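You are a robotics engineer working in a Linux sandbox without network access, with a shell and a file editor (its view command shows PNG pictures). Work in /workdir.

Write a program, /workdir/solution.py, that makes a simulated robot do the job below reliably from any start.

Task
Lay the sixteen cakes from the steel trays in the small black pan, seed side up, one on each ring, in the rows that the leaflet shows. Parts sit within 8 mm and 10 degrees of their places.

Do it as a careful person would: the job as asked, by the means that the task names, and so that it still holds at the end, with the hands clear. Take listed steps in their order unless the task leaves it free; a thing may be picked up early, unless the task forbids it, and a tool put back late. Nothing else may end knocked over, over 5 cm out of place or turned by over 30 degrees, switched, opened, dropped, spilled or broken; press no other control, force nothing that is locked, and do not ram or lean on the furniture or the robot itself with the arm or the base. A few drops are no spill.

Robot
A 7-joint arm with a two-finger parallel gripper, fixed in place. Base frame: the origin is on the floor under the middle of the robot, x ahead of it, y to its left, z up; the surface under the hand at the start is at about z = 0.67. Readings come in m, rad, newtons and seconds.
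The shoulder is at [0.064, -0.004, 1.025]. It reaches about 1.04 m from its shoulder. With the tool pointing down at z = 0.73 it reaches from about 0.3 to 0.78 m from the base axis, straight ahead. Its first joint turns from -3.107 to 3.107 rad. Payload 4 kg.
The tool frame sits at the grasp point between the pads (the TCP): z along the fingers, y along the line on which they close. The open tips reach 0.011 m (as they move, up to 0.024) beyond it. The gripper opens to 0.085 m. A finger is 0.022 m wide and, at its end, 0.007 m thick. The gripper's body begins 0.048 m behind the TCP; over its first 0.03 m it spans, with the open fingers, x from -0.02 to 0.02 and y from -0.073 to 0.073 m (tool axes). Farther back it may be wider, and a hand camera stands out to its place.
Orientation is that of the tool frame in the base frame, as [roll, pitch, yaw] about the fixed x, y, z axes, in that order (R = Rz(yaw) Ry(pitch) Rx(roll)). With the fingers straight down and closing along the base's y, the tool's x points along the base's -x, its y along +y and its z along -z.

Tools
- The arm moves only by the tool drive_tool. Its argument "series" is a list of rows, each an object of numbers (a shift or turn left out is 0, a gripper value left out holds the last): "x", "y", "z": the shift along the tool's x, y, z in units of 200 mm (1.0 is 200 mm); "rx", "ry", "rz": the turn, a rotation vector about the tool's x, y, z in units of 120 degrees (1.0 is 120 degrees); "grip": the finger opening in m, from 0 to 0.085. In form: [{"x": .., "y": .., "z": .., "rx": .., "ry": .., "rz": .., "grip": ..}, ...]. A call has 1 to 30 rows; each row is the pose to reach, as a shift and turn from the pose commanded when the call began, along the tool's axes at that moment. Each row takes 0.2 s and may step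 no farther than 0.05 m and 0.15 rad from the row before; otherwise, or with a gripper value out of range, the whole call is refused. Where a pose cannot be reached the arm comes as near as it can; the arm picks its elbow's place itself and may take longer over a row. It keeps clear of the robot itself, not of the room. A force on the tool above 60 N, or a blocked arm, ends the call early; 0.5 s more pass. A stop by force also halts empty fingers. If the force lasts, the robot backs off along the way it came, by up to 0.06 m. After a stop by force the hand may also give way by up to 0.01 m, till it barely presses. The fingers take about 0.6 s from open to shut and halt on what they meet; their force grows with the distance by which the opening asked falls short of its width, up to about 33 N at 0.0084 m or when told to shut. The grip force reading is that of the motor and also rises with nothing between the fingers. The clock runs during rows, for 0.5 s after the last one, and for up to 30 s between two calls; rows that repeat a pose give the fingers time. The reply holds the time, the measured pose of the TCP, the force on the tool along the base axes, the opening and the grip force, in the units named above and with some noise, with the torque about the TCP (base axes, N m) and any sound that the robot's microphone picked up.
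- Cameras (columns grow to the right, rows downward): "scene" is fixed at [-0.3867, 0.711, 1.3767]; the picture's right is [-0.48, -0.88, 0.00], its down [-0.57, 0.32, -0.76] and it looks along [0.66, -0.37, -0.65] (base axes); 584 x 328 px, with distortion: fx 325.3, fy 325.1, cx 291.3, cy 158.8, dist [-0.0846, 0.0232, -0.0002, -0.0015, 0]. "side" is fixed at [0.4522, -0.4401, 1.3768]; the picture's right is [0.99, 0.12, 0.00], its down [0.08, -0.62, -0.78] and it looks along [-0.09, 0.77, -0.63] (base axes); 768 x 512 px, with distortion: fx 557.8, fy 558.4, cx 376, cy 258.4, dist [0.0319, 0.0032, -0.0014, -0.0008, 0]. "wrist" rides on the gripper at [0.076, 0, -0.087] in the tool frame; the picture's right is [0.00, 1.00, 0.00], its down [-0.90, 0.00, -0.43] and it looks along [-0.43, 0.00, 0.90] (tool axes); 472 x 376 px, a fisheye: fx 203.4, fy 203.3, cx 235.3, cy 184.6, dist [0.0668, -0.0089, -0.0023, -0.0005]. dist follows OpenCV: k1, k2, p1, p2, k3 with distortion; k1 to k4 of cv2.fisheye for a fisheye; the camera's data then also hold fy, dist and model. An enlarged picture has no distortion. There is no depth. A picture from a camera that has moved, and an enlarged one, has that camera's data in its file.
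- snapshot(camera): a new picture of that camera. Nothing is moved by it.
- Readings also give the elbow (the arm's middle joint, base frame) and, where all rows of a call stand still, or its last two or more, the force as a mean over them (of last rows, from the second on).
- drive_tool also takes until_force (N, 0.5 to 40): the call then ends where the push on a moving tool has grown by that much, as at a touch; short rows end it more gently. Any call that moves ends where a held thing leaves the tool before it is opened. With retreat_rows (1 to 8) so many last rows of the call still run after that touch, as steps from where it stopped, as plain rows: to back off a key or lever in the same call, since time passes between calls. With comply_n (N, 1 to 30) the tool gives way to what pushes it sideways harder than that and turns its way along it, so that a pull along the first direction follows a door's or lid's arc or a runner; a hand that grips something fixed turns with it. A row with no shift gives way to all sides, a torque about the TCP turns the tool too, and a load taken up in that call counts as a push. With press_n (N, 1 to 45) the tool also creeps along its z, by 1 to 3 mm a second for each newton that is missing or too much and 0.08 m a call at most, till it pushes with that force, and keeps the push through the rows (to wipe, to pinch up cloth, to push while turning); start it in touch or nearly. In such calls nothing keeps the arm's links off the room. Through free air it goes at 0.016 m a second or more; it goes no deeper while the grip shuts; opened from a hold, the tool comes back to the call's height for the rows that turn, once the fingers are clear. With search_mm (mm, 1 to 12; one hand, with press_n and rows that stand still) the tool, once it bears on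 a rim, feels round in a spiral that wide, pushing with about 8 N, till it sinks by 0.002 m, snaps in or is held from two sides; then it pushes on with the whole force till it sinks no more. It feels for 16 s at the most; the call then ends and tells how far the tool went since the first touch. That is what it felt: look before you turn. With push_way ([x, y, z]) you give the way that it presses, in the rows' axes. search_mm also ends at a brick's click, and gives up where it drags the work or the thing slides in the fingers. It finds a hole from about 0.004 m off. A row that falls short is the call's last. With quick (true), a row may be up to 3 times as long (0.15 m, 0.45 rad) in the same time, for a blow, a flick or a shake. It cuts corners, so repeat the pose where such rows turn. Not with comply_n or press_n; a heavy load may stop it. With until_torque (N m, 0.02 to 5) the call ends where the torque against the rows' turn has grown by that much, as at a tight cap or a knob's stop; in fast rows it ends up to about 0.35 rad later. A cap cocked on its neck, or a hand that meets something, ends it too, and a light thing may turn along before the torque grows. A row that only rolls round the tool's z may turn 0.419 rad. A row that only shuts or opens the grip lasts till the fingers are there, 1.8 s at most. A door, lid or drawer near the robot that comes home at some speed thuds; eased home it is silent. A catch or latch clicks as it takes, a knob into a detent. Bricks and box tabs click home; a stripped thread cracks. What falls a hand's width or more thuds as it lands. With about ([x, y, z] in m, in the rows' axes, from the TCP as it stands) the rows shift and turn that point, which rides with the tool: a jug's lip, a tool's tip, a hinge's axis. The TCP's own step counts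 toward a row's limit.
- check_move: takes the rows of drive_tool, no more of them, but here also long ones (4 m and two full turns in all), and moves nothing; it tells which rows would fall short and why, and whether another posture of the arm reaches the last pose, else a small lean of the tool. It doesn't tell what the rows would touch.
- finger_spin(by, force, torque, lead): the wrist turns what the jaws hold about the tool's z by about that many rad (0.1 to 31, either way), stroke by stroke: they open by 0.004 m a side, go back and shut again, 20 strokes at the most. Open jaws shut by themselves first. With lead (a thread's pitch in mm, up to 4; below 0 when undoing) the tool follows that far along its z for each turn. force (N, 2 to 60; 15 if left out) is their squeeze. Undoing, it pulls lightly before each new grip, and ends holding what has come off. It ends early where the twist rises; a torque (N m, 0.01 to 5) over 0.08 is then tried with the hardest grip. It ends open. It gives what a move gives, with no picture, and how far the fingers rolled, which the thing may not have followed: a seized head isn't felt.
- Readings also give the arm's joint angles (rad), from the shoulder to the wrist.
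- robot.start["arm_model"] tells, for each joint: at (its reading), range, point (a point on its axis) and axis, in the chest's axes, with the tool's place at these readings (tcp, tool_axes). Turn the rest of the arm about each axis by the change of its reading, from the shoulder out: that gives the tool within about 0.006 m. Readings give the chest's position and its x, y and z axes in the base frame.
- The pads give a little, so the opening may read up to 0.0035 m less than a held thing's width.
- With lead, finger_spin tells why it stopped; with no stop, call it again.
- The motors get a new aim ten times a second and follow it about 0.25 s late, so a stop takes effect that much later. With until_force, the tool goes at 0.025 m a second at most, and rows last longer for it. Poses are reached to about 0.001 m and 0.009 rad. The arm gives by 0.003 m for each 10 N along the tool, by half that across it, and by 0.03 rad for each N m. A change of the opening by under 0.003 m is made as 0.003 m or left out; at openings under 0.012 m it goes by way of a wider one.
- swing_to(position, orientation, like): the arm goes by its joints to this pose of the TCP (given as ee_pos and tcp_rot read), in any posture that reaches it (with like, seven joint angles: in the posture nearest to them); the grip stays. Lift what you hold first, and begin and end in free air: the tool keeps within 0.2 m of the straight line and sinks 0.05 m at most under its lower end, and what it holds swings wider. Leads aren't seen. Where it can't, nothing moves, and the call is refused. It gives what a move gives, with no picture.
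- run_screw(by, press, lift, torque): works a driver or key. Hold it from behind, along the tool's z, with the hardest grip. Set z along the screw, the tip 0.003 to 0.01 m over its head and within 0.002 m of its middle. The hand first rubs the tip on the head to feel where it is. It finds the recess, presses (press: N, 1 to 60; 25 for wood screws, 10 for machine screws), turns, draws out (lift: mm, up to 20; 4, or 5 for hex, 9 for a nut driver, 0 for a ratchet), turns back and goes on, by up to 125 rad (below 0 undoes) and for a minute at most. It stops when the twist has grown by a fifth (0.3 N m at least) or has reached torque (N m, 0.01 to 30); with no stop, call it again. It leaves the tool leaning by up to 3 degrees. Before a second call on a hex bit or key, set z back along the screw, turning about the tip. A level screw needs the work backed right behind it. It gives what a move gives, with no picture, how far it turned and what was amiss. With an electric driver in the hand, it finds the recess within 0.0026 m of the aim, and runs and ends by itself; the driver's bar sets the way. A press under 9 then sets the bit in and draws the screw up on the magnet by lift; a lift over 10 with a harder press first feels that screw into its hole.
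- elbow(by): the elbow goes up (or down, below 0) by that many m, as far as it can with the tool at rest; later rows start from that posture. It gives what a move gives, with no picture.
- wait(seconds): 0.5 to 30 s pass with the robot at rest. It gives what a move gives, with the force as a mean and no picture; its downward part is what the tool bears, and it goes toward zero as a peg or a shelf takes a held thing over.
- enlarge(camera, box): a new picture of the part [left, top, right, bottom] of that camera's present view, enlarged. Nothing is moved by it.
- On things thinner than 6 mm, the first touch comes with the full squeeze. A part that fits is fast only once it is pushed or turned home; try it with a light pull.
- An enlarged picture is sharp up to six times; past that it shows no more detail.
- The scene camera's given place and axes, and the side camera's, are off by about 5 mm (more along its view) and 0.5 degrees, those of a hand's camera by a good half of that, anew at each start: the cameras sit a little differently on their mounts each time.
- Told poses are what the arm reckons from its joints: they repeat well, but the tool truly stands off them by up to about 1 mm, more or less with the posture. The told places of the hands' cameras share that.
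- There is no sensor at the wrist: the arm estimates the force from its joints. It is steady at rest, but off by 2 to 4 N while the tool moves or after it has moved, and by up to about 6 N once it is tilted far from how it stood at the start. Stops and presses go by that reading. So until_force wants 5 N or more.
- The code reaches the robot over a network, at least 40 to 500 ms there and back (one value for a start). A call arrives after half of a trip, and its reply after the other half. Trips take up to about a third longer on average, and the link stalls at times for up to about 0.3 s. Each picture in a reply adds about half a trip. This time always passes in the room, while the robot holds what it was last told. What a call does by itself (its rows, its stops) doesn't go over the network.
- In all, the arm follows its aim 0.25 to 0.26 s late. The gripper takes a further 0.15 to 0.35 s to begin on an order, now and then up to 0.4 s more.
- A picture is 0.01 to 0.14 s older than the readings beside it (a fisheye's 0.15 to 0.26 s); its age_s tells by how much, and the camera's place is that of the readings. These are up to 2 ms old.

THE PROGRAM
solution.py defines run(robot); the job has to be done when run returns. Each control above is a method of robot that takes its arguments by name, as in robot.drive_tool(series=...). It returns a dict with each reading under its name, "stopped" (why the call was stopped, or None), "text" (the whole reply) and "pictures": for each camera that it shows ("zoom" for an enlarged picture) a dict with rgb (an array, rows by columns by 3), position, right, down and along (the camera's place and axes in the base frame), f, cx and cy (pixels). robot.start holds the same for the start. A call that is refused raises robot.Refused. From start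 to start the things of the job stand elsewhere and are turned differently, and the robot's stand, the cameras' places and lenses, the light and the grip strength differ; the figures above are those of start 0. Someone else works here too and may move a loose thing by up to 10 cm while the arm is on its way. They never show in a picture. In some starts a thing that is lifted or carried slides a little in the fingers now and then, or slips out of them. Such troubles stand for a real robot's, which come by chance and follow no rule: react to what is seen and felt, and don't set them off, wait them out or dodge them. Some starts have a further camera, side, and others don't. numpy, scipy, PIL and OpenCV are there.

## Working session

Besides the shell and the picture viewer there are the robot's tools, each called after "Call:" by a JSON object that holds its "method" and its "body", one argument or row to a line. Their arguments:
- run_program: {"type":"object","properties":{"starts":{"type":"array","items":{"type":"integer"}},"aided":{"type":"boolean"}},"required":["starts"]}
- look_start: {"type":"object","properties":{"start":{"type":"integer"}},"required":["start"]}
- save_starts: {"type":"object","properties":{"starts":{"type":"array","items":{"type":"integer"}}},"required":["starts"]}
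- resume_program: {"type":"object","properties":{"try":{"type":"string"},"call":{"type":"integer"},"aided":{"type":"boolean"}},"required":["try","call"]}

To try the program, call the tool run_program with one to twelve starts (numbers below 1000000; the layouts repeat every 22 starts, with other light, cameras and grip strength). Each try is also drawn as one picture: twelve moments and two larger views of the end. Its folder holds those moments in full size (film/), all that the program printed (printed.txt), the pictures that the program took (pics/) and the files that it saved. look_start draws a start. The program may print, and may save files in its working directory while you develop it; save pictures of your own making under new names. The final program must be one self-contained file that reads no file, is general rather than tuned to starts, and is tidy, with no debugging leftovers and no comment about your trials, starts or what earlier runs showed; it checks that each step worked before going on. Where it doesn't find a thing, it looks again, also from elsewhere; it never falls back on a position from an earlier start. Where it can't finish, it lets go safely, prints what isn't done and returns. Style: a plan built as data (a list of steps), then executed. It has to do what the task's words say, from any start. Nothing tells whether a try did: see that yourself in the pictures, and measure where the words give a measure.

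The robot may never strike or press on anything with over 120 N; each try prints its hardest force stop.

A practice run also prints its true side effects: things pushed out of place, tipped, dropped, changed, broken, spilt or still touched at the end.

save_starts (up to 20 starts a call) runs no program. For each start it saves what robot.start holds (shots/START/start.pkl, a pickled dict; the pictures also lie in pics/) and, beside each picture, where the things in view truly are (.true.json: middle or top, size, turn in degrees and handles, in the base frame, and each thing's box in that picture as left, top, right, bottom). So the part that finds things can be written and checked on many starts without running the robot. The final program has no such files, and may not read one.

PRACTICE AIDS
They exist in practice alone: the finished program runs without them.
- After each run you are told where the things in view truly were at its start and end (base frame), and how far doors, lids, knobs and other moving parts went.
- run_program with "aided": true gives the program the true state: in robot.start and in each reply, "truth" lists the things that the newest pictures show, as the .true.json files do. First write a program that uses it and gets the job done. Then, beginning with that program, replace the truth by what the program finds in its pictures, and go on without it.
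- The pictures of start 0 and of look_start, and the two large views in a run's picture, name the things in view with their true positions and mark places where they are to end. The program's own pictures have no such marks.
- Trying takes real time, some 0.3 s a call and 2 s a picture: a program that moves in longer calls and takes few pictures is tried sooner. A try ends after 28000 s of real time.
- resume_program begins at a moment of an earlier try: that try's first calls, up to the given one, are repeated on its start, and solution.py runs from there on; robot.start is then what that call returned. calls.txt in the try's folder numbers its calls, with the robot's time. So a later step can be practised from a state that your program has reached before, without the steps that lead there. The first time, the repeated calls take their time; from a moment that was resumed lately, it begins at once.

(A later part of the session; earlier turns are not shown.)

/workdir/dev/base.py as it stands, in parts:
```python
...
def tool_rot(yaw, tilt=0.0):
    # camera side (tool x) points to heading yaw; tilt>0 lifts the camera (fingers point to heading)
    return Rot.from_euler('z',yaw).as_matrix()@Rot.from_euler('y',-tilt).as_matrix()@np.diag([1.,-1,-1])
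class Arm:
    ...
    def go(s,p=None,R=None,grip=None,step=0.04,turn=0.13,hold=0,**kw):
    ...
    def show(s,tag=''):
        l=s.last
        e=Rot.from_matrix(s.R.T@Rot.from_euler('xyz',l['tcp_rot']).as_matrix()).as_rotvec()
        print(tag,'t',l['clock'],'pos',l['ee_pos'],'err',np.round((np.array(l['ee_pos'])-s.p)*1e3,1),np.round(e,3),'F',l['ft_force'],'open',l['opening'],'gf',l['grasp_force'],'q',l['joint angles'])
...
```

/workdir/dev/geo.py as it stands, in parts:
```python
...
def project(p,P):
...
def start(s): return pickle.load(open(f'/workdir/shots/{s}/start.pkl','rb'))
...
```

Call:
{"method": "run_program", "body": {
  "starts": [0],
  "aided": true
}}

```text
start 0: the program ran to its end; ended at 81 s after 61 calls; force stops 0; side effects: none; picture: runs/004_start0/film.png
truly, at the start (base frame, m): red stamped cake middle [0.083, 0.544, 0.683], turned 2.0 degrees; red stamped cake middle [0.451, 0.074, 0.683], turned -162.0 degrees; red stamped cake middle [0.604, 0.104, 0.683], turned -82.0 degrees; red stamped cake middle [0.121, 0.698, 0.683], turned -9.0 degrees; black sesame cake middle [0.505, 0.117, 0.683], turned 153.0 degrees; black sesame cake middle [0.037, 0.496, 0.683], turned -34.0 degrees; black sesame cake middle [0.657, 0.146, 0.683], turned -139.0 degrees; black sesame cake middle [0.074, 0.648, 0.683], turned 157.0 degrees; golden sesame cake middle [-0.02, 0.55, 0.683], turned -134.0 degrees; golden sesame cake middle [0.555, 0.06, 0.683], turned -150.0 degrees; golden sesame cake middle [0.176, 0.645, 0.683], turned 14.0 degrees; golden sesame cake middle [0.608, 0.206, 0.683], turned 8.0 degrees; golden sesame cake middle [0.501, 0.014, 0.683], turned -54.0 degrees; golden sesame cake middle [0.027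, 0.601, 0.683], turned 99.0 degrees; golden sesame cake middle [0.556, 0.162, 0.683], turned -149.0 degrees; golden sesame cake middle [0.13, 0.596, 0.683], turned 45.0 degrees
truly, at the end (base frame, m): red stamped cake middle [0.083, 0.544, 0.683], turned 2.0 degrees; red stamped cake middle [0.451, 0.074, 0.683], turned -162.0 degrees; red stamped cake middle [0.603, 0.105, 0.683], turned -84.0 degrees; red stamped cake middle [0.121, 0.698, 0.683], turned -9.0 degrees; black sesame cake middle [0.505, 0.117, 0.683], turned 153.0 degrees; black sesame cake middle [0.037, 0.496, 0.683], turned -34.0 degrees; black sesame cake middle [0.657, 0.146, 0.683], turned -139.0 degrees; black sesame cake middle [0.074, 0.648, 0.683], turned 157.0 degrees; golden sesame cake middle [-0.02, 0.55, 0.683], turned -134.0 degrees; golden sesame cake middle [0.555, 0.061, 0.683], turned -151.0 degrees; golden sesame cake middle [0.176, 0.645, 0.683], turned 14.0 degrees; golden sesame cake middle [0.608, 0.206, 0.683], turned 8.0 degrees; golden sesame cake middle [0.5, 0.014, 0.683], turned -54.0 degrees; golden sesame cake middle [0.027, 0.601, 0.683], turned 99.0 degrees; golden sesame cake middle [0.556, 0.162, 0.683], turned -150.0 degrees; golden sesame cake middle [0.13, 0.596, 0.683], turned 45.0 degrees
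 -0.1  0.2] [-0.002  0.005  0.002] F [-0.6, -0.7, -1.0] open 0.0663 gf 0.0 q [-0.36, 1.03, -0.845, 1.642, 0.932, 0.927, 2.988]
down t 57.5 pos [0.5547, 0.0592, 0.6987] err [-0.3 -0.8  0.7] [-0.002  0.002  0.002] F [-0.3, -0.9, -1.2] open 0.0663 gf 0.2 q [-0.33, 1.11, -0.775, 1.649, 1.009, 0.834, 2.937]
pre t 59.0 pos [0.5546, 0.0591, 0.6986] err [-0.4 -0.9  0.6] [-0.002  0.002  0.002] F [-0.3, -0.8, -1.2] open 0.0585 gf 0.2 q [-0.33, 1.11, -0.775, 1.651, 1.011, 0.833, 2.936]
STOP stopped in row 4: the held thing left the tool; the commanded pose is now the measured one
grip 0.0500 t 61.0 pos [0.5546, 0.0593, 0.698] err [0. 0. 0.] [0. 0. 0.] F [0.3, -0.8, -1.8] open 0.0507 gf 2.0 q [-0.33, 1.11, -0.773, 1.651, 1.011, 0.833, 2.936]
lift t 63.0 pos [0.5548, 0.06, 0.7302] err [-0.2  0.   0.2] [0. 0. 0.] F [-0.7, 0.0, -1.8] open 0.0503 gf 0.0 q [-0.347, 1.058, -0.815, 1.651, 0.962, 0.885, 2.965]
[{'name': 'golden sesame cake', 'centre': [0.555, 0.061, 0.715], 'size': [0.053, 0.053, 0.019], 'yaw': -151.0, 'tilt': 180, 'foot_top_z': [0.705, 0.724]}]
down t 64.9 pos [0.5555, 0.06, 0.6982] err [ 0.5  0.  -0.3] [0. 0. 0.] F [1.1, 0.0, 0.3] open 0.0507 gf 0.5 q [-0.326, 1.11, -0.773, 1.648, 1.007, 0.833, 2.937]
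above t 68.7 pos [0.6037, 0.104, 0.749] err [-0.3  0.  -1. ] [-0.004  0.005  0.004] F [-0.1, 0.2, -0.9] open 0.0663 gf 0.0 q [-0.236, 1.105, -0.841, 1.422, 0.892, 1.026, 3.03]
down t 70.0 pos [0.6038, 0.1044, 0.6979] err [-0.2  0.4 -0.1] [-0.002  0.002  0.002] F [1.5, -2.0, -1.1] open 0.0663 gf 0.0 q [-0.215, 1.182, -0.789, 1.428, 0.948, 0.941, 2.998]
pre t 71.5 pos [0.604, 0.1041, 0.6982] err [0.  0.1 0.2] [-0.002  0.002  0.002] F [1.8, -1.9, -1.4] open 0.0585 gf 0.1 q [-0.216, 1.18, -0.789, 1.429, 0.948, 0.941, 2.997]
STOP stopped in row 4: the held thing left the tool; the commanded pose is now the measured one
grip 0.0480 t 74.0 pos [0.6039, 0.1041, 0.6976] err [0. 0. 0.] [0. 0. 0.] F [1.8, -1.8, -0.7] open 0.049 gf 0.7 q [-0.216, 1.182, -0.789, 1.429, 0.948, 0.939, 2.997]
lift t 75.9 pos [0.6044, 0.1034, 0.7301] err [ 0.4 -0.6  0.1] [-0.    -0.     0.002] F [1.4, -0.7, -2.2] open 0.049 gf 1.5 q [-0.229, 1.129, -0.819, 1.429, 0.913, 0.99, 3.019]
[{'name': 'red stamped cake', 'centre': [0.604, 0.104, 0.715], 'size': [0.053, 0.053, 0.019], 'yaw': -83.0, 'tilt': 0, 'foot_top_z': [0.706, 0.725]}]
down t 77.8 pos [0.6039, 0.1041, 0.6986] err [-0.1  0.1  0.1] [0. 0. 0.] F [-0.1, -1.9, -1.6] open 0.049 gf 1.1 q [-0.215, 1.178, -0.787, 1.429, 0.944, 0.939, 2.998]
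```

```bash
cd /workdir; ls runs/004_start0 runs/004_start0/pics; cut -c1-700 runs/004_start0/printed.txt | sed 's/ q \[.*//' | head -110; head -20 runs/004_start0/calls.txt | cut -c1-200
```

```text
runs/004_start0:
calls.txt
film
film.png
h0.pkl
h1.pkl
h2.pkl
h3.pkl
h4.pkl
h5.pkl
pics
printed.txt
solution.py
w1.pkl
w2.pkl
z0.pkl
z1.pkl
z2.pkl
z3.pkl

runs/004_start0/pics:
000_scene.json
000_scene.png
000_side.json
000_side.png
000_wrist.json
000_wrist.png
001_zoom.json
001_zoom.png
003_wrist.json
003_wrist.png
004_zoom.json
004_zoom.png
007_wrist.json
007_wrist.png
008_zoom.json
008_zoom.png
014_wrist.json
014_wrist.png
025_wrist.json
025_wrist.png
037_wrist.json
037_wrist.png
048_wrist.json
048_wrist.png
049_zoom.json
049_zoom.png
060_wrist.json
060_wrist.png
071_wrist.json
071_wrist.png
<class 'list'> [{'name': 'red stamped cake', 'centre': [0.083, 0.544, 0.683], 'size': [0.053, 0.053, 0.019], 'yaw': 2.0, 'tilt': 0, 'foot_top_z': [0.673, 0.692]}, {'name': 'red stamped cake', 'centre': [0.451, 0.074, 0.683], 'size': [0.053, 0.053, 0.019], 'yaw': -162.0, 'tilt': 0, 'foot_top_z': [0.673, 0.692]}]
3.05 times; it has an f, cx and cy of its own
1.6213088035583496 clock: 2.8
ee_pos: [0.4519, 0.0735, 0.8505]
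tcp_rot: [3.138, 0.006, -2.445]
ft_force: [0.1, -0.7, -2.1]
moment: [-0.02, 0.0, 0.05]
opening: 0.0853
grasp_force: 0.1
joint angles: [-0.38, 0.635, -0.822, 1.936, 0.618, 0.84, 3.063]
elbow: [0.2861, -0.098, 1.3659]
joints allow a turn about the tool's z of: [6.283, -0.524]
chest position: [0.0, 0.0002, 1.0248]
chest axes: [[1.0, 0.0, 0.0], [0.0, 1.0, 0.0], [0.0, 0.0, 1.0]] [] ['stopped', 'text', 'clock', 'ee_pos', 'tcp_rot', 'ft_force', 'moment', 'opening', 'grasp_force', 'joint angles', 'elbow', "joints allow a turn about the tool's z of", 'chest position', 'chest axes', 'truth', 'pictures']
 t 2.8 pos [0.4519, 0.0735, 0.8505] err [ 0.9 -0.5  0.5] [-0.004 -0.006  0.002] F [0.1, -0.7, -2.1] open 0.0853 gf 0.1
taken
1.95 times; it has an f, cx and cy of its own
above t 5.0 pos [0.4509, 0.0737, 0.7502] err [-0.1 -0.3  0.2] [-0.002 -0.003  0.004] F [1.0, -0.5, -1.2] open 0.066 gf 0.1
down t 7.1 pos [0.451, 0.074, 0.6978] err [ 0.   0.  -0.2] [-0.002 -0.003  0.004] F [-1.0, -0.6, -0.7] open 0.066 gf 0.1
pre t 8.6 pos [0.4511, 0.0739, 0.6981] err [ 0.1 -0.1  0.1] [0.002 0.005 0.004] F [-0.2, -0.6, 1.0] open 0.0581 gf 0.1
grip 0.0540 t 10.4 pos [0.4511, 0.0739, 0.6981] err [ 0.1 -0.1  0.1] [0.002 0.005 0.004] F [-0.3, -0.5, 1.0] open 0.0544 gf 0.0
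clock: 10.4
ee_pos: [0.4511, 0.0739, 0.6981]
tcp_rot: [-3.14, -0.005, -2.447]
ft_force: [-0.3, -0.5, 1.0]
mean force: [-0.22, -0.53, 1.05]
moment: [-0.01, -0.15, -0.03]
opening: 0.0544
grasp_force: 0.0
joint angles: [-0.22, 0.946, -0.597, 2.011, 1.079, 0.548, 2.667]
elbow: [0.39, -0.08, 1.274]
joints allow a turn about the tool's z of: [6.283, -0.524]
chest position: [0.0, 0.0002, 1.0248]
chest axes: [[1.0, 0.0, 0.0], [0.0, 1.0, 0.0], [0.0, 0.0, 1.0]]
lift t 12.3 pos [0.4507, 0.0735, 0.731] err [-0.3 -0.5  1. ] [0.004 0.005 0.004] F [0.5, -2.5, -4.7] open 0.0544 gf 0.0
[{'name': 'red stamped cake', 'centre': [0.451, 0.074, 0.683], 'size': [0.053, 0.053, 0.019], 'yaw': -162.0, 'tilt': 0, 'foot_top_z': [0.673, 0.692]}]
down t 14.3 pos [0.4509, 0.0734, 0.6985] err [-0.1 -0.6  0. ] [0.002 0.005 0.004] F [1.4, -1.8, -1.1] open 0.0541 gf 0.0
above t 18.2 pos [0.5049, 0.1169, 0.7505] err [-0.1 -0.1  0.5] [0.001 0.002 0.002] F [-0.4, -2.0, 0.4] open 0.066 gf 0.2
down t 19.6 pos [0.505, 0.1166, 0.6979] err [ 0.  -0.4 -0.1] [0.001 0.    0.004] F [0.3, 0.4, 2.2] open 0.066 gf 0.2
pre t 21.1 pos [0.505, 0.1166, 0.6982] err [ 0.  -0.4  0.2] [0.001 0.    0.004] F [0.0, 0.1, 1.8] open 0.0585 gf 0.1
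grip 0.0530 t 23.1 pos [0.505, 0.1166, 0.6982] err [ 0.  -0.4  0.2] [0.001 0.    0.004] F [0.0, 0.4, 1.8] open 0.053 gf 0.1
lift t 25.0 pos [0.5049, 0.1164, 0.7303] err [-0.1 -0.6  0.3] [0.001 0.    0.004] F [0.1, 1.5, -4.7] open 0.053 gf 0.1
[{'name': 'black sesame cake', 'centre': [0.505, 0.117, 0.683], 'size': [0.053, 0.053, 0.019], 'yaw': 153.0, 'tilt': 0, 'foot_top_z': [0.673, 0.692]}]
down t 26.9 pos [0.5051, 0.1166, 0.6989] err [ 0.1 -0.4  0.4] [0.001 0.    0.004] F [-0.3, -0.1, -0.9] open 0.053 gf 0.1
above t 30.7 pos [0.5566, 0.1616, 0.7506] err [ 0.6 -0.4  0.6] [-0.     0.004  0.004] F [0.8, -1.4, -1.4] open 0.0663 gf 0.0
down t 32.0 pos [0.5556, 0.1616, 0.6986] err [-0.4 -0.4  0.6] [0.    0.    0.002] F [-0.5, -1.3, -1.5] open 0.0663 gf 0.0
pre t 33.4 pos [0.5554, 0.1611, 0.6982] err [-0.6 -0.9  0.2] [0.001 0.    0.004] F [0.1, -1.5, -1.2] open 0.0585 gf 0.1
grip 0.0520 t 35.3 pos [0.5555, 0.1611, 0.6982] err [-0.5 -0.9  0.2] [0.001 0.    0.004] F [0.0, -1.7, -1.1] open 0.0524 gf 0.5
lift t 37.2 pos [0.5558, 0.1617, 0.7305] err [-0.2 -0.3  0.5] [0.001 0.    0.004] F [0.1, -1.3, -4.0] open 0.0524 gf 0.2
[{'name': 'golden sesame cake', 'centre': [0.556, 0.163, 0.683], 'size': [0.053, 0.053, 0.019], 'yaw': -150.0, 'tilt': 0, 'foot_top_z': [0.673, 0.692]}]
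down t 39.2 pos [0.556, 0.1613, 0.699] err [ 0.  -0.7  0.5] [0.001 0.    0.004] F [-0.8, -1.2, -0.1] open 0.0524 gf 0.0
above t 43.4 pos [0.5007, 0.0134, 0.7515] err [-0.3 -0.6  1.5] [-0.    -0.003  0.002] F [0.0, -1.2, -1.1] open 0.0663 gf 0.1
down t 44.7 pos [0.501, 0.0142, 0.6981] err [0.  0.2 0.1] [-0.002  0.002  0.003] F [2.5, -1.4, -0.4] open 0.0663 gf 0.0
pre t 46.1 pos [0.5008, 0.0139, 0.6981] err [-0.2 -0.1  0.1] [0.001 0.002 0.003] F [2.8, -1.4, -0.2] open 0.0585 gf 0.1
grip 0.0510 t 48.1 pos [0.5008, 0.0139, 0.6982] err [-0.2 -0.1  0.2] [0.001 0.002 0.003] F [2.7, -1.5, 0.2] open 0.0517 gf 0.8
lift t 50.0 pos [0.5011, 0.0133, 0.7307] err [ 0.1 -0.7  0.7] [0.001 0.002 0.003] F [1.2, -1.2, -4.9] open 0.0517 gf 0.5
[{'name': 'golden sesame cake', 'centre': [0.501, 0.014, 0.715], 'size': [0.053, 0.053, 0.019], 'yaw': -54.0, 'tilt': 0, 'foot_top_z': [0.706, 0.725]}]
down t 52.3 pos [0.5015, 0.014, 0.6988] err [0.5 0.  0.3] [-0.002  0.002  0.003] F [-0.4, -1.5, -0.6] open 0.0517 gf 0.6
above t 56.1 pos [0.5549, 0.0599, 0.7502] err [-0.1 -0.1  0.2] [-0.002  0.005  0.002] F [-0.6, -0.7, -1.0] open 0.0663 gf 0.0
down t 57.5 pos [0.5547, 0.0592, 0.6987] err [-0.3 -0.8  0.7] [-0.002  0.002  0.002] F [-0.3, -0.9, -1.2] open 0.0663 gf 0.2
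pre t 59.0 pos [0.5546, 0.0591, 0.6986] err [-0.4 -0.9  0.6] [-0.002  0.002  0.002] F [-0.3, -0.8, -1.2] open 0.0585 gf 0.2
STOP stopped in row 4: the held thing left the tool; the commanded pose is now the measured one
grip 0.0500 t 61.0 pos [0.5546, 0.0593, 0.698] err [0. 0. 0.] [0. 0. 0.] F [0.3, -0.8, -1.8] open 0.0507 gf 2.0
lift t 63.0 pos [0.5548, 0.06, 0.7302] err [-0.2  0.   0.2] [0. 0. 0.] F [-0.7, 0.0, -1.8] open 0.0503 gf 0.0
[{'name': 'golden sesame cake', 'centre': [0.555, 0.061, 0.715], 'size': [0.053, 0.053, 0.019], 'yaw': -151.0, 'tilt': 180, 'foot_top_z': [0.705, 0.724]}]
down t 64.9 pos [0.5555, 0.06, 0.6982] err [ 0.5  0.  -0.3] [0. 0. 0.] F [1.1, 0.0, 0.3] open 0.0507 gf 0.5
above t 68.7 pos [0.6037, 0.104, 0.749] err [-0.3  0.  -1. ] [-0.004  0.005  0.004] F [-0.1, 0.2, -0.9] open 0.0663 gf 0.0
down t 70.0 pos [0.6038, 0.1044, 0.6979] err [-0.2  0.4 -0.1] [-0.002  0.002  0.002] F [1.5, -2.0, -1.1] open 0.0663 gf 0.0
pre t 71.5 pos [0.604, 0.1041, 0.6982] err [0.  0.1 0.2] [-0.002  0.002  0.002] F [1.8, -1.9, -1.4] open 0.0585 gf 0.1
STOP stopped in row 4: the held thing left the tool; the commanded pose is now the measured one
grip 0.0480 t 74.0 pos [0.6039, 0.1041, 0.6976] err [0. 0. 0.] [0. 0. 0.] F [1.8, -1.8, -0.7] open 0.049 gf 0.7
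lift t 75.9 pos [0.6044, 0.1034, 0.7301] err [ 0.4 -0.6  0.1] [-0.    -0.     0.002] F [1.4, -0.7, -2.2] open 0.049 gf 1.5
[{'name': 'red stamped cake', 'centre': [0.604, 0.104, 0.715], 'size': [0.053, 0.053, 0.019], 'yaw': -83.0, 'tilt': 0, 'foot_top_z': [0.706, 0.725]}]
down t 77.8 pos [0.6039, 0.1041, 0.6986] err [-0.1  0.1  0.1] [0. 0. 0.] F [-0.1, -1.9, -1.6] open 0.049 gf 1.1
1 0.1 s enlarge
2 2.8 s drive_tool
3 3.0 s snapshot
4 3.4 s enlarge
5 5.0 s drive_tool
6 5.3 s snapshot
7 5.6 s enlarge
8 7.1 s drive_tool
9 8.6 s drive_tool
10 10.4 s drive_tool
11 12.3 s drive_tool
12 12.6 s snapshot
13 14.3 s drive_tool
14 15.8 s drive_tool
15 16.9 s drive_tool
16 18.2 s drive_tool
17 19.6 s drive_tool
18 21.1 s drive_tool
19 23.1 s drive_tool
20 25.0 s drive_tool
```

View /workdir/runs/004_start0/film.png

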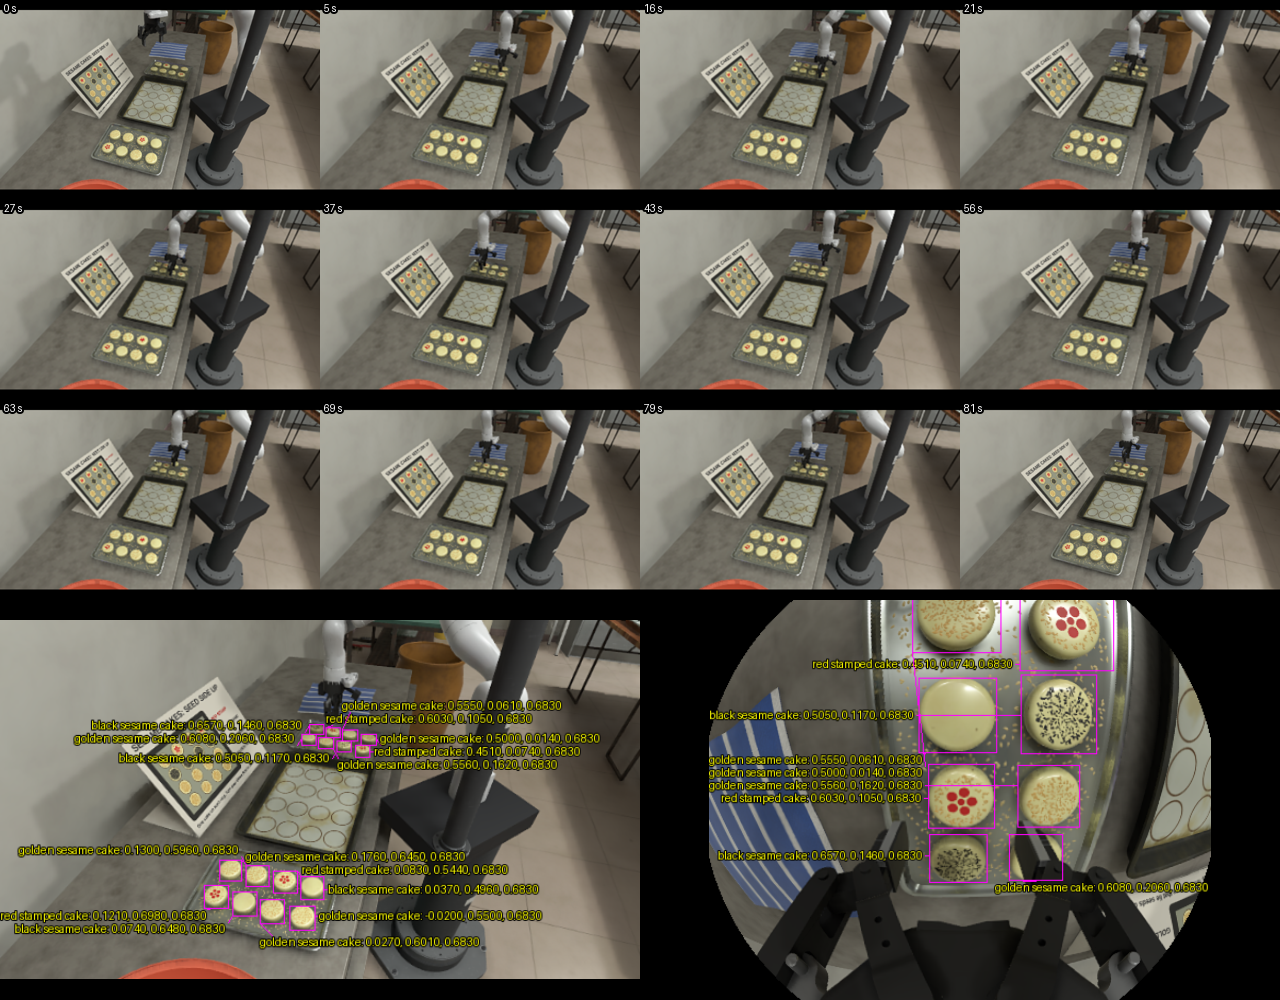

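```bash
cd /workdir; cat runs/004_start0/pics/004_zoom.json; echo; cat runs/004_start0/pics/003_wrist.json; echo; cat > dev/mont.py <<'E'
import sys, cv2, numpy as np
def mont(ims,out,cols=3,h=480):
    ims=[cv2.imread(i) if isinstance(i,str) else i for i in ims]
    ims=[cv2.resize(i,(int(i.shape[1]*h/i.shape[0]),h),interpolation=cv2.INTER_AREA if i.shape[0]>h else cv2.INTER_CUBIC) for i in ims]
    rows=[np.hstack(ims[i:i+cols]) for i in range(0,len(ims),cols)]
    W=max(r.shape[1] for r in rows)
    cv2.imwrite(out,np.vstack([np.pad(r,((0,0),(0,W-r.shape[1]),(0,0))) for r in rows]))
if __name__=='__main__':
    mont(sys.argv[4:],sys.argv[1],int(sys.argv[2]),int(sys.argv[3]))
E
cd runs/004_start0/pics; file *zoom.png; python3 /workdir/dev/mont.py /workdir/v/a.png 3 500 001_zoom.png 049_zoom.png 003_wrist.png 004_zoom.png 008_zoom.png 071_wrist.png
```

```text
{"position": [0.3929, 0.0244, 0.9372], "right": [-0.6393, 0.7689, 0.0004], "down": [0.6932, 0.576, 0.4334], "along": [0.3329, 0.2773, -0.9012], "f": 397.6, "cx": 233.8, "cy": 300.7, "age_s": 0.241}
{"position": [0.3929, 0.0241, 0.937], "right": [-0.6399, 0.7684, 0.0012], "down": [0.6928, 0.5762, 0.4337], "along": [0.3325, 0.2783, -0.901], "f": 203.4, "cx": 235.3, "cy": 184.6, "fy": 203.3, "dist": [0.0668, -0.0089, -0.0023, -0.0005], "model": "fisheye", "age_s": 0.229}bash: file: command not found
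```

View /workdir/v/a.png

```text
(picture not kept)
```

```bash
cd /workdir; cat > dev/hand.py <<'E'
import sys; sys.path.insert(0,'dev')
from geo import *
from scipy.spatial.transform import Rotation as Rot
d=pickle.load(open('runs/004_start0/z0.pkl','rb')); p=d['pictures']['zoom']; s=start(0)
print({k:v for k,v in d.items() if k not in('pictures','truth')},p['rgb'].shape)
R=Rot.from_euler('xyz',s['tcp_rot']).as_matrix(); t=np.array(s['ee_pos'])
res=0.00025
xs=np.arange(0.13,-0.09,-res); zs=np.arange(-0.2,0.04,res)
X,Z=np.meshgrid(xs,zs); P=t+np.stack([X,X*0,Z],-1)@R.T
uv=project(p,P).astype(np.float32); im=cv2.remap(p['rgb'],uv[...,0],uv[...,1],cv2.INTER_CUBIC)[:,:,::-1].copy()
im=(255*(im/255.)**0.6).astype(np.uint8)
for x in range(-80,131,20):
    c=int((0.13-x/1e3)/res); cv2.line(im,(c,0),(c,im.shape[0]),(0,255,255),1); cv2.putText(im,str(x),(c+2,14),0,0.5,(0,0,255),1)
for z in range(-200,41,20):
    c=int((z/1e3+0.2)/res); cv2.line(im,(0,c),(im.shape[1],c),(0,255,255),1); cv2.putText(im,str(z),(2,c-2),0,0.5,(0,0,255),1)
cv2.imwrite('v/a.png',im)
E
python3 dev/hand.py
cat > dev/e2.py <<'E'
def run(robot):
    a=Arm(robot)
    C=[np.array(c) for c in [(0.451,0.074),(0.505,0.117),(0.556,0.162),(0.501,0.014),(0.555,0.06),(0.604,0.104),(0.608,0.206)]]
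    R=tool_rot(np.radians(40+180))
    a.go([*C[0],0.85],R)
    for i,(c,w) in enumerate(zip(C,[0.047,0.046,0.045,0.044,0.042,0.040,0.036])):
        a.go([*c,0.75],R,grip=0.066)
        a.go([*c,0.697],R,step=0.02)
        a.go(grip=w,hold=3); a.show('grip %.4f'%w)
        a.go([*c,0.73],step=0.01); a.show('lift')
        print([(r['opening'],r['grasp_force']) for r in [robot.wait(seconds=0.5) for k in range(6)]])
        a.go([*c,0.697],step=0.01)
        a.go(grip=0.066,hold=1)
        a.go([*c,0.75])
    a.go([0.32,0.36,0.76],R)
    for w in [0.066,0.056,0.046]:
        a.go([0.32,0.36,0.705],R,grip=w,hold=1)
        print([(r['opening'],r['grasp_force']) for r in [robot.wait(seconds=0.5) for k in range(6)]])
        for z in np.arange(0.697,0.686,-0.001):
            r=a.go([0.32,0.36,z],R,hold=2); print(w,round(z,4),r['ee_pos'][2],r['mean force'])
            if r['mean force'][2]>9: break
    a.go([0.32,0.36,0.8],R)
E
cat dev/base.py dev/e2.py > solution.py
```

```text
{'stopped': None, 'text': '3.05 times; it has an f, cx and cy of its own', '3.05 times; it has an f, cx and cy of its own': ''} (512, 768, 3)
```

View /workdir/v/a.png

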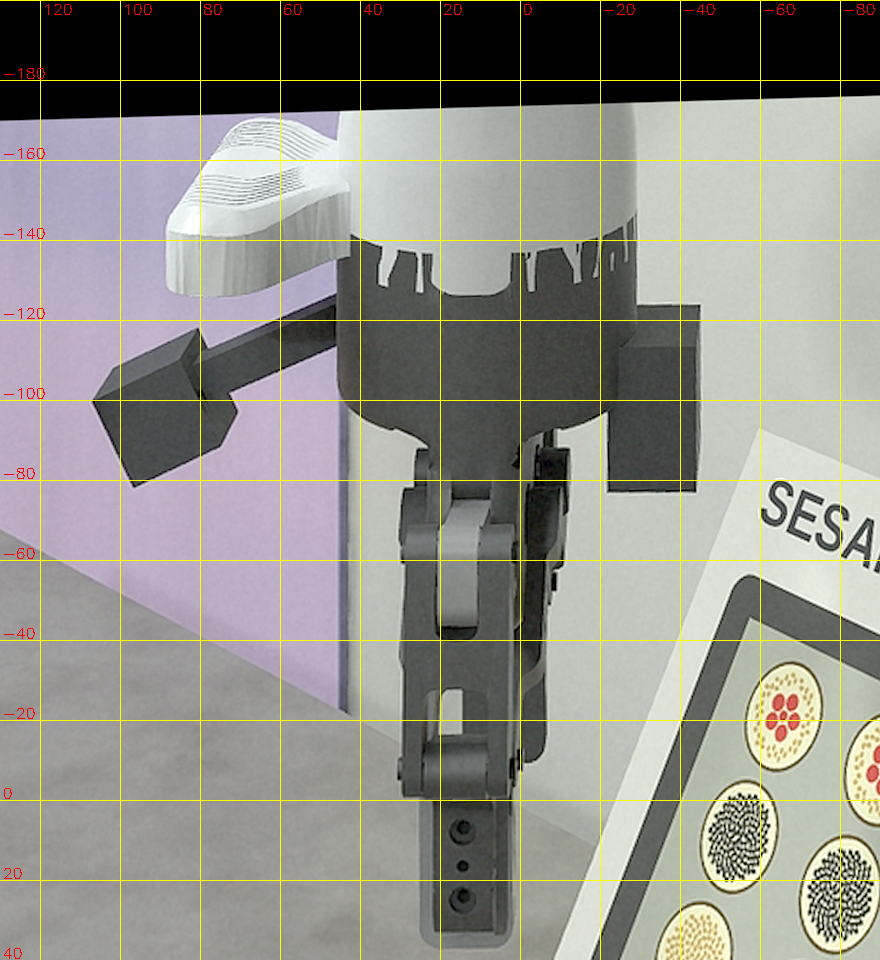

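Call:
{"method": "run_program", "body": {
  "starts": [0],
  "aided": true
}}

```text
start 0: the program ran to its end; ended at 200 s after 143 calls; force stops 0; side effects: none; picture: runs/005_start0/film.png
truly, at the start (base frame, m): red stamped cake middle [0.083, 0.544, 0.683], turned 2.0 degrees; red stamped cake middle [0.451, 0.074, 0.683], turned -162.0 degrees; red stamped cake middle [0.604, 0.104, 0.683], turned -82.0 degrees; red stamped cake middle [0.121, 0.698, 0.683], turned -9.0 degrees; black sesame cake middle [0.505, 0.117, 0.683], turned 153.0 degrees; black sesame cake middle [0.037, 0.496, 0.683], turned -34.0 degrees; black sesame cake middle [0.657, 0.146, 0.683], turned -139.0 degrees; black sesame cake middle [0.074, 0.648, 0.683], turned 157.0 degrees; golden sesame cake middle [-0.02, 0.55, 0.683], turned -134.0 degrees; golden sesame cake middle [0.555, 0.06, 0.683], turned -150.0 degrees; golden sesame cake middle [0.176, 0.645, 0.683], turned 14.0 degrees; golden sesame cake middle [0.608, 0.206, 0.683], turned 8.0 degrees; golden sesame cake middle [0.501, 0.014, 0.683], turned -54.0 degrees; golden sesame cake middle [0.027, 0.601, 0.683], turned 99.0 degrees; golden sesame cake middle [0.556, 0.162, 0.683], turned -149.0 degrees; golden sesame cake middle [0.13, 0.596, 0.683], turned 45.0 degrees
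truly, at the end (base frame, m): red stamped cake middle [0.083, 0.544, 0.683], turned 2.0 degrees; red stamped cake middle [0.451, 0.074, 0.683], turned -162.0 degrees; red stamped cake middle [0.604, 0.105, 0.683], turned -83.0 degrees; red stamped cake middle [0.121, 0.698, 0.683], turned -9.0 degrees; black sesame cake middle [0.505, 0.117, 0.683], turned 153.0 degrees; black sesame cake middle [0.037, 0.496, 0.683], turned -34.0 degrees; black sesame cake middle [0.657, 0.146, 0.683], turned -139.0 degrees; black sesame cake middle [0.074, 0.648, 0.683], turned 157.0 degrees; golden sesame cake middle [-0.02, 0.55, 0.683], turned -134.0 degrees; golden sesame cake middle [0.554, 0.061, 0.683], turned -151.0 degrees; golden sesame cake middle [0.176, 0.645, 0.683], turned 14.0 degrees; golden sesame cake middle [0.608, 0.206, 0.683], turned 7.0 degrees; golden sesame cake middle [0.5, 0.014, 0.683], turned -54.0 degrees; golden sesame cake middle [0.027, 0.601, 0.683], turned 99.0 degrees; golden sesame cake middle [0.556, 0.162, 0.683], turned -150.0 degrees; golden sesame cake middle [0.13, 0.596, 0.683], turned 45.0 degrees
9] err [ 0.2 -1.2  0.9] [-0.002  0.002  0.002] F [1.6, -0.8, -2.6] open 0.0445 gf 4.8 q [-0.351, 1.058, -0.815, 1.649, 0.958, 0.887, 2.972]
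[(0.0445, 5.5), (0.0445, 5.1), (0.0445, 5.4), (0.0445, 5.1), (0.0445, 4.9), (0.0445, 5.2)]
grip 0.0400 t 97.1 pos [0.6038, 0.1035, 0.6988] err [-0.2 -0.5  1.8] [-0.    -0.     0.002] F [-0.4, -2.5, 1.7] open 0.0428 gf 7.2 q [-0.216, 1.176, -0.787, 1.435, 0.949, 0.935, 2.997]
lift t 98.6 pos [0.6037, 0.1031, 0.7302] err [-0.3 -0.9  0.2] [0.002 0.    0.002] F [0.0, -2.1, -4.7] open 0.0428 gf 6.4 q [-0.229, 1.127, -0.817, 1.435, 0.913, 0.984, 3.018]
[(0.0428, 7.6), (0.0428, 7.2), (0.0428, 7.3), (0.0428, 6.9), (0.0428, 7.5), (0.0428, 6.6)]
grip 0.0360 t 115.6 pos [0.6086, 0.2054, 0.6987] err [ 0.6 -0.6  1.7] [-0.002 -0.002  0.001] F [-1.4, -1.2, 1.0] open 0.0394 gf 10.0 q [-0.016, 1.222, -0.794, 1.293, 0.92, 1.0, 2.902]
lift t 117.1 pos [0.6083, 0.2051, 0.7305] err [ 0.3 -0.9  0.5] [ 0.    -0.002  0.001] F [-0.8, 0.2, -2.5] open 0.0394 gf 9.4 q [-0.024, 1.171, -0.819, 1.297, 0.89, 1.045, 2.916]
[(0.0394, 9.9), (0.0394, 10.2), (0.0394, 9.8), (0.0394, 9.3), (0.0394, 10.0), (0.0394, 10.0)]
[(0.066, 0.0), (0.066, 0.0), (0.066, 0.0), (0.066, 0.0), (0.066, 0.1), (0.066, 0.1)]
0.066 0.697 0.6972 [0.22, -1.09, -1.2]
0.066 0.696 0.6962 [0.89, -1.04, -0.94]
0.066 0.695 0.6953 [1.06, -2.39, -0.55]
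0.066 0.694 0.694 [1.47, -1.74, -0.68]
0.066 0.693 0.6931 [1.34, -1.47, -0.57]
0.066 0.692 0.6921 [1.87, -1.66, -0.51]
0.066 0.691 0.6912 [1.29, -1.91, -0.01]
0.066 0.69 0.691 [0.89, -1.86, 2.04]
0.066 0.689 0.6909 [0.56, -2.47, 4.82]
0.066 0.688 0.6908 [0.28, -2.99, 6.94]
0.066 0.687 0.6907 [-0.09, -3.42, 9.03]
[(0.0558, 0.0), (0.0558, 0.1), (0.0558, 0.1), (0.0558, 0.1), (0.0558, 0.0), (0.0558, 0.0)]
0.056 0.697 0.6974 [2.22, -1.4, -0.42]
0.056 0.696 0.696 [1.83, -1.19, -0.8]
0.056 0.695 0.6952 [1.62, -1.58, -0.36]
0.056 0.694 0.6942 [2.55, -1.27, 0.23]
0.056 0.693 0.6935 [2.52, -0.4, 1.95]
0.056 0.692 0.6935 [2.29, -0.72, 3.73]
0.056 0.691 0.6935 [2.0, -1.19, 5.97]
0.056 0.69 0.6934 [1.59, -1.51, 8.07]
0.056 0.689 0.6933 [1.27, -1.95, 10.25]
[(0.0462, 0.0), (0.0462, 0.0), (0.0462, 0.0), (0.0462, 0.0), (0.0462, 0.1), (0.0462, 0.1)]
0.046 0.697 0.6977 [1.8, -2.29, -1.91]
0.046 0.696 0.6968 [2.21, -2.38, -2.16]
0.046 0.695 0.6956 [1.6, -1.53, -1.54]
0.046 0.694 0.6952 [1.3, -1.78, -0.24]
0.046 0.693 0.6951 [0.89, -2.47, 3.27]
0.046 0.692 0.6951 [0.54, -2.87, 5.52]
0.046 0.691 0.6952 [0.2, -3.29, 7.71]
0.046 0.69 0.6958 [-0.84, -3.64, 10.14]
```

```bash
cd /workdir; sed 's/ q \[.*//' runs/005_start0/printed.txt | head -24
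```

```text
grip 0.0470 t 7.1 pos [0.4508, 0.0738, 0.6981] err [-0.2 -0.2  1.1] [0.001 0.    0.002] F [1.3, 0.0, 2.0] open 0.0483 gf 2.6
lift t 8.7 pos [0.4514, 0.0736, 0.7301] err [ 0.4 -0.4  0.1] [0.001 0.    0.002] F [-0.9, -2.9, -3.8] open 0.0479 gf 1.7
[(0.0479, 2.2), (0.0479, 1.9), (0.0479, 2.2), (0.0479, 2.0), (0.0479, 2.1), (0.0479, 2.5)]
grip 0.0460 t 24.9 pos [0.5051, 0.1161, 0.6979] err [ 0.1 -0.9  0.9] [-0.001 -0.     0.002] F [-0.1, -1.4, 1.5] open 0.0473 gf 2.9
lift t 26.4 pos [0.5048, 0.1166, 0.7305] err [-0.2 -0.4  0.5] [-0.001 -0.     0.002] F [-1.4, -1.2, -4.9] open 0.0473 gf 3.0
[(0.0473, 2.9), (0.0473, 2.8), (0.0473, 2.8), (0.0473, 2.5), (0.0473, 3.0), (0.0473, 2.1)]
grip 0.0450 t 42.9 pos [0.5561, 0.1618, 0.6982] err [ 0.1 -0.2  1.2] [0.001 0.002 0.002] F [0.3, 0.7, 1.4] open 0.0462 gf 3.0
lift t 44.5 pos [0.5566, 0.1607, 0.7307] err [ 0.6 -1.3  0.7] [0.001 0.002 0.002] F [-0.8, -2.6, -2.1] open 0.0459 gf 3.4
[(0.0459, 3.0), (0.0459, 3.0), (0.0459, 2.8), (0.0459, 3.4), (0.0459, 3.2), (0.0459, 3.5)]
grip 0.0440 t 61.2 pos [0.5012, 0.0138, 0.6981] err [ 0.2 -0.2  1.1] [-0.002  0.002 -0.   ] F [-0.4, 0.5, 1.6] open 0.0456 gf 4.0
lift t 62.7 pos [0.5009, 0.0136, 0.7308] err [-0.1 -0.4  0.8] [ 0.001 -0.    -0.   ] F [-0.2, 0.1, -1.6] open 0.0456 gf 3.8
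[(0.0456, 3.5), (0.0456, 4.0), (0.0456, 3.6), (0.0456, 4.1), (0.0456, 3.7), (0.0456, 3.6)]
grip 0.0420 t 78.9 pos [0.5552, 0.0592, 0.6985] err [ 0.2 -0.8  1.5] [-0.004  0.002  0.002] F [0.1, -2.5, 2.9] open 0.0445 gf 4.9
lift t 80.5 pos [0.5552, 0.0588, 0.7309] err [ 0.2 -1.2  0.9] [-0.002  0.002  0.002] F [1.6, -0.8, -2.6] open 0.0445 gf 4.8
[(0.0445, 5.5), (0.0445, 5.1), (0.0445, 5.4), (0.0445, 5.1), (0.0445, 4.9), (0.0445, 5.2)]
grip 0.0400 t 97.1 pos [0.6038, 0.1035, 0.6988] err [-0.2 -0.5  1.8] [-0.    -0.     0.002] F [-0.4, -2.5, 1.7] open 0.0428 gf 7.2
lift t 98.6 pos [0.6037, 0.1031, 0.7302] err [-0.3 -0.9  0.2] [0.002 0.    0.002] F [0.0, -2.1, -4.7] open 0.0428 gf 6.4
[(0.0428, 7.6), (0.0428, 7.2), (0.0428, 7.3), (0.0428, 6.9), (0.0428, 7.5), (0.0428, 6.6)]
grip 0.0360 t 115.6 pos [0.6086, 0.2054, 0.6987] err [ 0.6 -0.6  1.7] [-0.002 -0.002  0.001] F [-1.4, -1.2, 1.0] open 0.0394 gf 10.0
lift t 117.1 pos [0.6083, 0.2051, 0.7305] err [ 0.3 -0.9  0.5] [ 0.    -0.002  0.001] F [-0.8, 0.2, -2.5] open 0.0394 gf 9.4
[(0.0394, 9.9), (0.0394, 10.2), (0.0394, 9.8), (0.0394, 9.3), (0.0394, 10.0), (0.0394, 10.0)]
[(0.066, 0.0), (0.066, 0.0), (0.066, 0.0), (0.066, 0.0), (0.066, 0.1), (0.066, 0.1)]
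0.066 0.697 0.6972 [0.22, -1.09, -1.2]
0.066 0.696 0.6962 [0.89, -1.04, -0.94]
```

```bash
cd /workdir; cat > dev/e3.py <<'E'
def run(robot):
    a=Arm(robot); rad=np.radians
    def at(c,h,t,off,**kw):
        R=tool_rot(rad(h),rad(t)); return a.go(np.array(c)-R@np.array(off),R,**kw)
    def tr(c,tag,box=None):
        r=robot.snapshot(camera='wrist')
        t=min(r['truth'],key=lambda t:np.linalg.norm(np.array(t['centre'])-c)); print(tag,t['centre'],t['tilt'],t['foot_top_z'])
        if box: robot.enlarge(camera='side',box=box)
        return np.array(t['centre'])
    up=np.array([0,0,1.])
    for c0,h0,hs in [((0.555,0.06,0.6828),30,-45),((0.074,0.648,0.6828),48,135)]:
        c=np.array(c0); s=np.array([0.3,0.355,0.6995]); box=[230,160,500,340]
        off=[-0.003,0,0.015]
        at(c+0.15*up,h0,0,off,grip=0.066); a.show('hi')
        at(c+0.07*up,h0,48,off); a.show('above'); tr(c,'before')
        at(c+0.003*up,h0,48,off,step=0.02); a.show('down')
        at(c+0.003*up,h0,48,off,grip=0.045,hold=3); a.show('grip')
        R=a.R; off=R.T@(c-a.p); print('off',off)
        at(c+0.08*up,h0,48,off,step=0.02); a.show('lift'); tr(c+0.08*up,'lifted')
        at(s+0.08*up,hs,0,off); a.show('mid')
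        at(s+0.04*up,hs,-42,off); a.show('turned'); tr(s+0.04*up,'turned',box)
        at(s,hs,-42,off,step=0.01,hold=2); a.show('stood')
        a.go(grip=0.068,hold=3); c=tr(s,'released',box)
        off=[0,0,0.010]
        for t in (-30,-15,0,15,30,45,55): at(s,hs,t,off)
        a.show('swung'); c=tr(s,'swung',box)
        off=[0.003,0,0.016]
        at(c,hs,55,off); a.go(grip=0.045,hold=3); a.show('grip2')
        at(c+0.04*up,hs,55,off,step=0.02)
        at(c+0.04*up,hs,-35,off); a.show('flat'); tr(c+0.04*up,'flat')
        e=np.array([s[0]+(0.05 if hs<0 else -0.02),s[1]+(0.05 if hs<0 else -0.02),0.6835])
        at(e+0.03*up,hs,-35,off)
        at(e,hs,-35,off,step=0.01,hold=2); a.show('laid')
        a.go(grip=0.066,hold=3); tr(e,'end',box)
        at(e+0.15*up,hs,0,off)
E
cat dev/base.py dev/e3.py > solution.py; echo 'def _q(): pass' >> solution.py
```

```text
(no output)
```

Call:
{"method": "run_program", "body": {
  "starts": [0],
  "aided": true
}}

```text
start 0: the program ran to its end; ended at 107 s after 70 calls; force stops 0; side effects: none; picture: runs/006_start0/film.png
truly, at the start (base frame, m): red stamped cake middle [0.083, 0.544, 0.683], turned 2.0 degrees; red stamped cake middle [0.451, 0.074, 0.683], turned -162.0 degrees; red stamped cake middle [0.604, 0.104, 0.683], turned -82.0 degrees; red stamped cake middle [0.121, 0.698, 0.683], turned -9.0 degrees; black sesame cake middle [0.505, 0.117, 0.683], turned 153.0 degrees; black sesame cake middle [0.037, 0.496, 0.683], turned -34.0 degrees; black sesame cake middle [0.657, 0.146, 0.683], turned -139.0 degrees; black sesame cake middle [0.074, 0.648, 0.683], turned 157.0 degrees; golden sesame cake middle [-0.02, 0.55, 0.683], turned -134.0 degrees; golden sesame cake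 middle [0.555, 0.06, 0.683], turned -150.0 degrees; golden sesame cake middle [0.176, 0.645, 0.683], turned 14.0 degrees; golden sesame cake middle [0.608, 0.206, 0.683], turned 8.0 degrees; golden sesame cake middle [0.501, 0.014, 0.683], turned -54.0 degrees; golden sesame cake middle [0.027, 0.601, 0.683], turned 99.0 degrees; golden sesame cake middle [0.556, 0.162, 0.683], turned -149.0 degrees; golden sesame cake middle [0.13, 0.596, 0.683], turned 45.0 degrees
truly, at the end (base frame, m): red stamped cake middle [0.083, 0.544, 0.683], turned 2.0 degrees; red stamped cake middle [0.451, 0.074, 0.683], turned -162.0 degrees; red stamped cake middle [0.604, 0.104, 0.683], turned -82.0 degrees; red stamped cake middle [0.121, 0.698, 0.683], turned -9.0 degrees; black sesame cake middle [0.505, 0.117, 0.683], turned 153.0 degrees; black sesame cake middle [0.037, 0.496, 0.683], turned -34.0 degrees; black sesame cake middle [0.657, 0.146, 0.683], turned -139.0 degrees; black sesame cake middle [0.281, 0.334, 0.683], turned -146.0 degrees; golden sesame cake middle [-0.02, 0.55, 0.683], turned -134.0 degrees; golden sesame cake middle [0.35, 0.405, 0.683], turned -36.0 degrees; golden sesame cake middle [0.176, 0.645, 0.683], turned 14.0 degrees; golden sesame cake middle [0.608, 0.206, 0.683], turned 8.0 degrees; golden sesame cake middle [0.501, 0.014, 0.683], turned -54.0 degrees; golden sesame cake middle [0.027, 0.601, 0.683], turned 99.0 degrees; golden sesame cake middle [0.556, 0.162, 0.683], turned -149.0 degrees; golden sesame cake middle [0.13, 0.596, 0.683], turned 45.0 degrees
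.673, 0.692]
hi t 59.3 pos [0.0767, 0.6494, 0.8482] err [ 0.7 -0.8  0.4] [-0.004  0.002  0.002] F [0.1, -0.9, -1.3] open 0.0663 gf 0.0 q [1.192, 1.288, -1.342, 0.876, -1.929, -1.585, 1.939]
above t 61.4 pos [0.069, 0.6408, 0.7662] err [ 1.1 -0.4  1.1] [ 0.001  0.    -0.   ] F [-1.0, -2.0, -1.1] open 0.0663 gf 0.1 q [1.349, 1.26, -0.918, 1.669, -1.115, -1.393, 0.841]
before [0.074, 0.648, 0.683] 180 [0.673, 0.692]
down t 63.3 pos [0.0685, 0.6404, 0.6983] err [ 0.6 -0.8  0.2] [ 0.    -0.002 -0.002] F [-1.3, -1.4, -1.4] open 0.0663 gf 0.1 q [1.377, 1.386, -0.852, 1.627, -1.019, -1.374, 0.766]
grip t 65.4 pos [0.0688, 0.6402, 0.6996] err [ 0.9 -1.   1.5] [-0.001  0.    -0.001] F [-1.4, -1.6, 0.9] open 0.0469 gf 3.8 q [1.377, 1.382, -0.852, 1.627, -1.021, -1.375, 0.766]
off [-5.22943448e-03 -3.14987984e-17  1.70073918e-02]
lift t 67.7 pos [0.0681, 0.6412, 0.7776] err [ 0.2 -0.  -0.5] [-0.002 -0.002 -0.001] F [-1.8, -0.6, -1.9] open 0.0462 gf 3.4 q [1.347, 1.237, -0.93, 1.669, -1.14, -1.395, 0.862]
lifted [0.075, 0.649, 0.761] 180 [0.751, 0.77]
mid t 73.3 pos [0.297, 0.358, 0.7967] err [ 0.7 -0.7  0.2] [ 0.    -0.002 -0.004] F [0.0, -1.7, -2.8] open 0.0469 gf 2.9 q [1.141, 0.639, 0.227, 1.904, -0.227, 0.625, 1.588]
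turned t 75.3 pos [0.29, 0.3656, 0.7494] err [ 0.8 -0.2  0.8] [-0.003 -0.003 -0.001] F [-1.4, -2.9, 0.9] open 0.0469 gf 2.9 q [1.785, 1.101, 0.642, 1.606, 0.061, 0.96, 0.983]
turned [0.3, 0.355, 0.737] 90 [0.704, 0.771]
stood t 78.2 pos [0.2893, 0.3653, 0.7091] err [ 0.1 -0.5  0.5] [ 0.001 -0.002  0.   ] F [-2.3, -2.8, 2.2] open 0.0462 gf 2.5 q [1.775, 1.183, 0.623, 1.585, 0.028, 0.913, 0.963]
released [0.3, 0.354, 0.7] 90 [0.669, 0.731]
swung t 90.2 pos [0.3064, 0.3492, 0.706] err [ 0.6 -0.   0.8] [-0.003  0.002  0.003] F [1.1, 2.9, -1.3] open 0.0683 gf 0.1 q [-0.061, 1.34, -0.684, 1.731, -0.255, 0.682, 2.279]
swung [0.3, 0.354, 0.7] 90 [0.669, 0.731]
grip2 t 93.8 pos [0.3109, 0.3429, 0.7075] err [ 0.4 -0.6  0.8] [0.001 0.002 0.   ] F [0.6, 1.2, -0.4] open 0.0462 gf 2.6 q [-0.072, 1.337, -0.679, 1.721, -0.246, 0.709, 2.281]
flat t 98.6 pos [0.296, 0.3586, 0.7558] err [ 0.8 -0.2  1. ] [ 0.001 -0.    -0.001] F [-1.5, -2.8, -1.2] open 0.0462 gf 2.5 q [1.634, 0.965, 0.468, 1.691, 0.192, 0.867, 0.918]
flat [0.3, 0.353, 0.74] 0 [0.73, 0.749]
laid t 101.9 pos [0.2755, 0.3394, 0.6985] err [ 0.3 -0.4  0.2] [ 0.002 -0.003 -0.003] F [0.4, -2.0, 1.4] open 0.0462 gf 2.2 q [1.67, 1.068, 0.456, 1.754, 0.157, 0.735, 0.855]
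end [0.281, 0.334, 0.683] 0 [0.673, 0.692]
```

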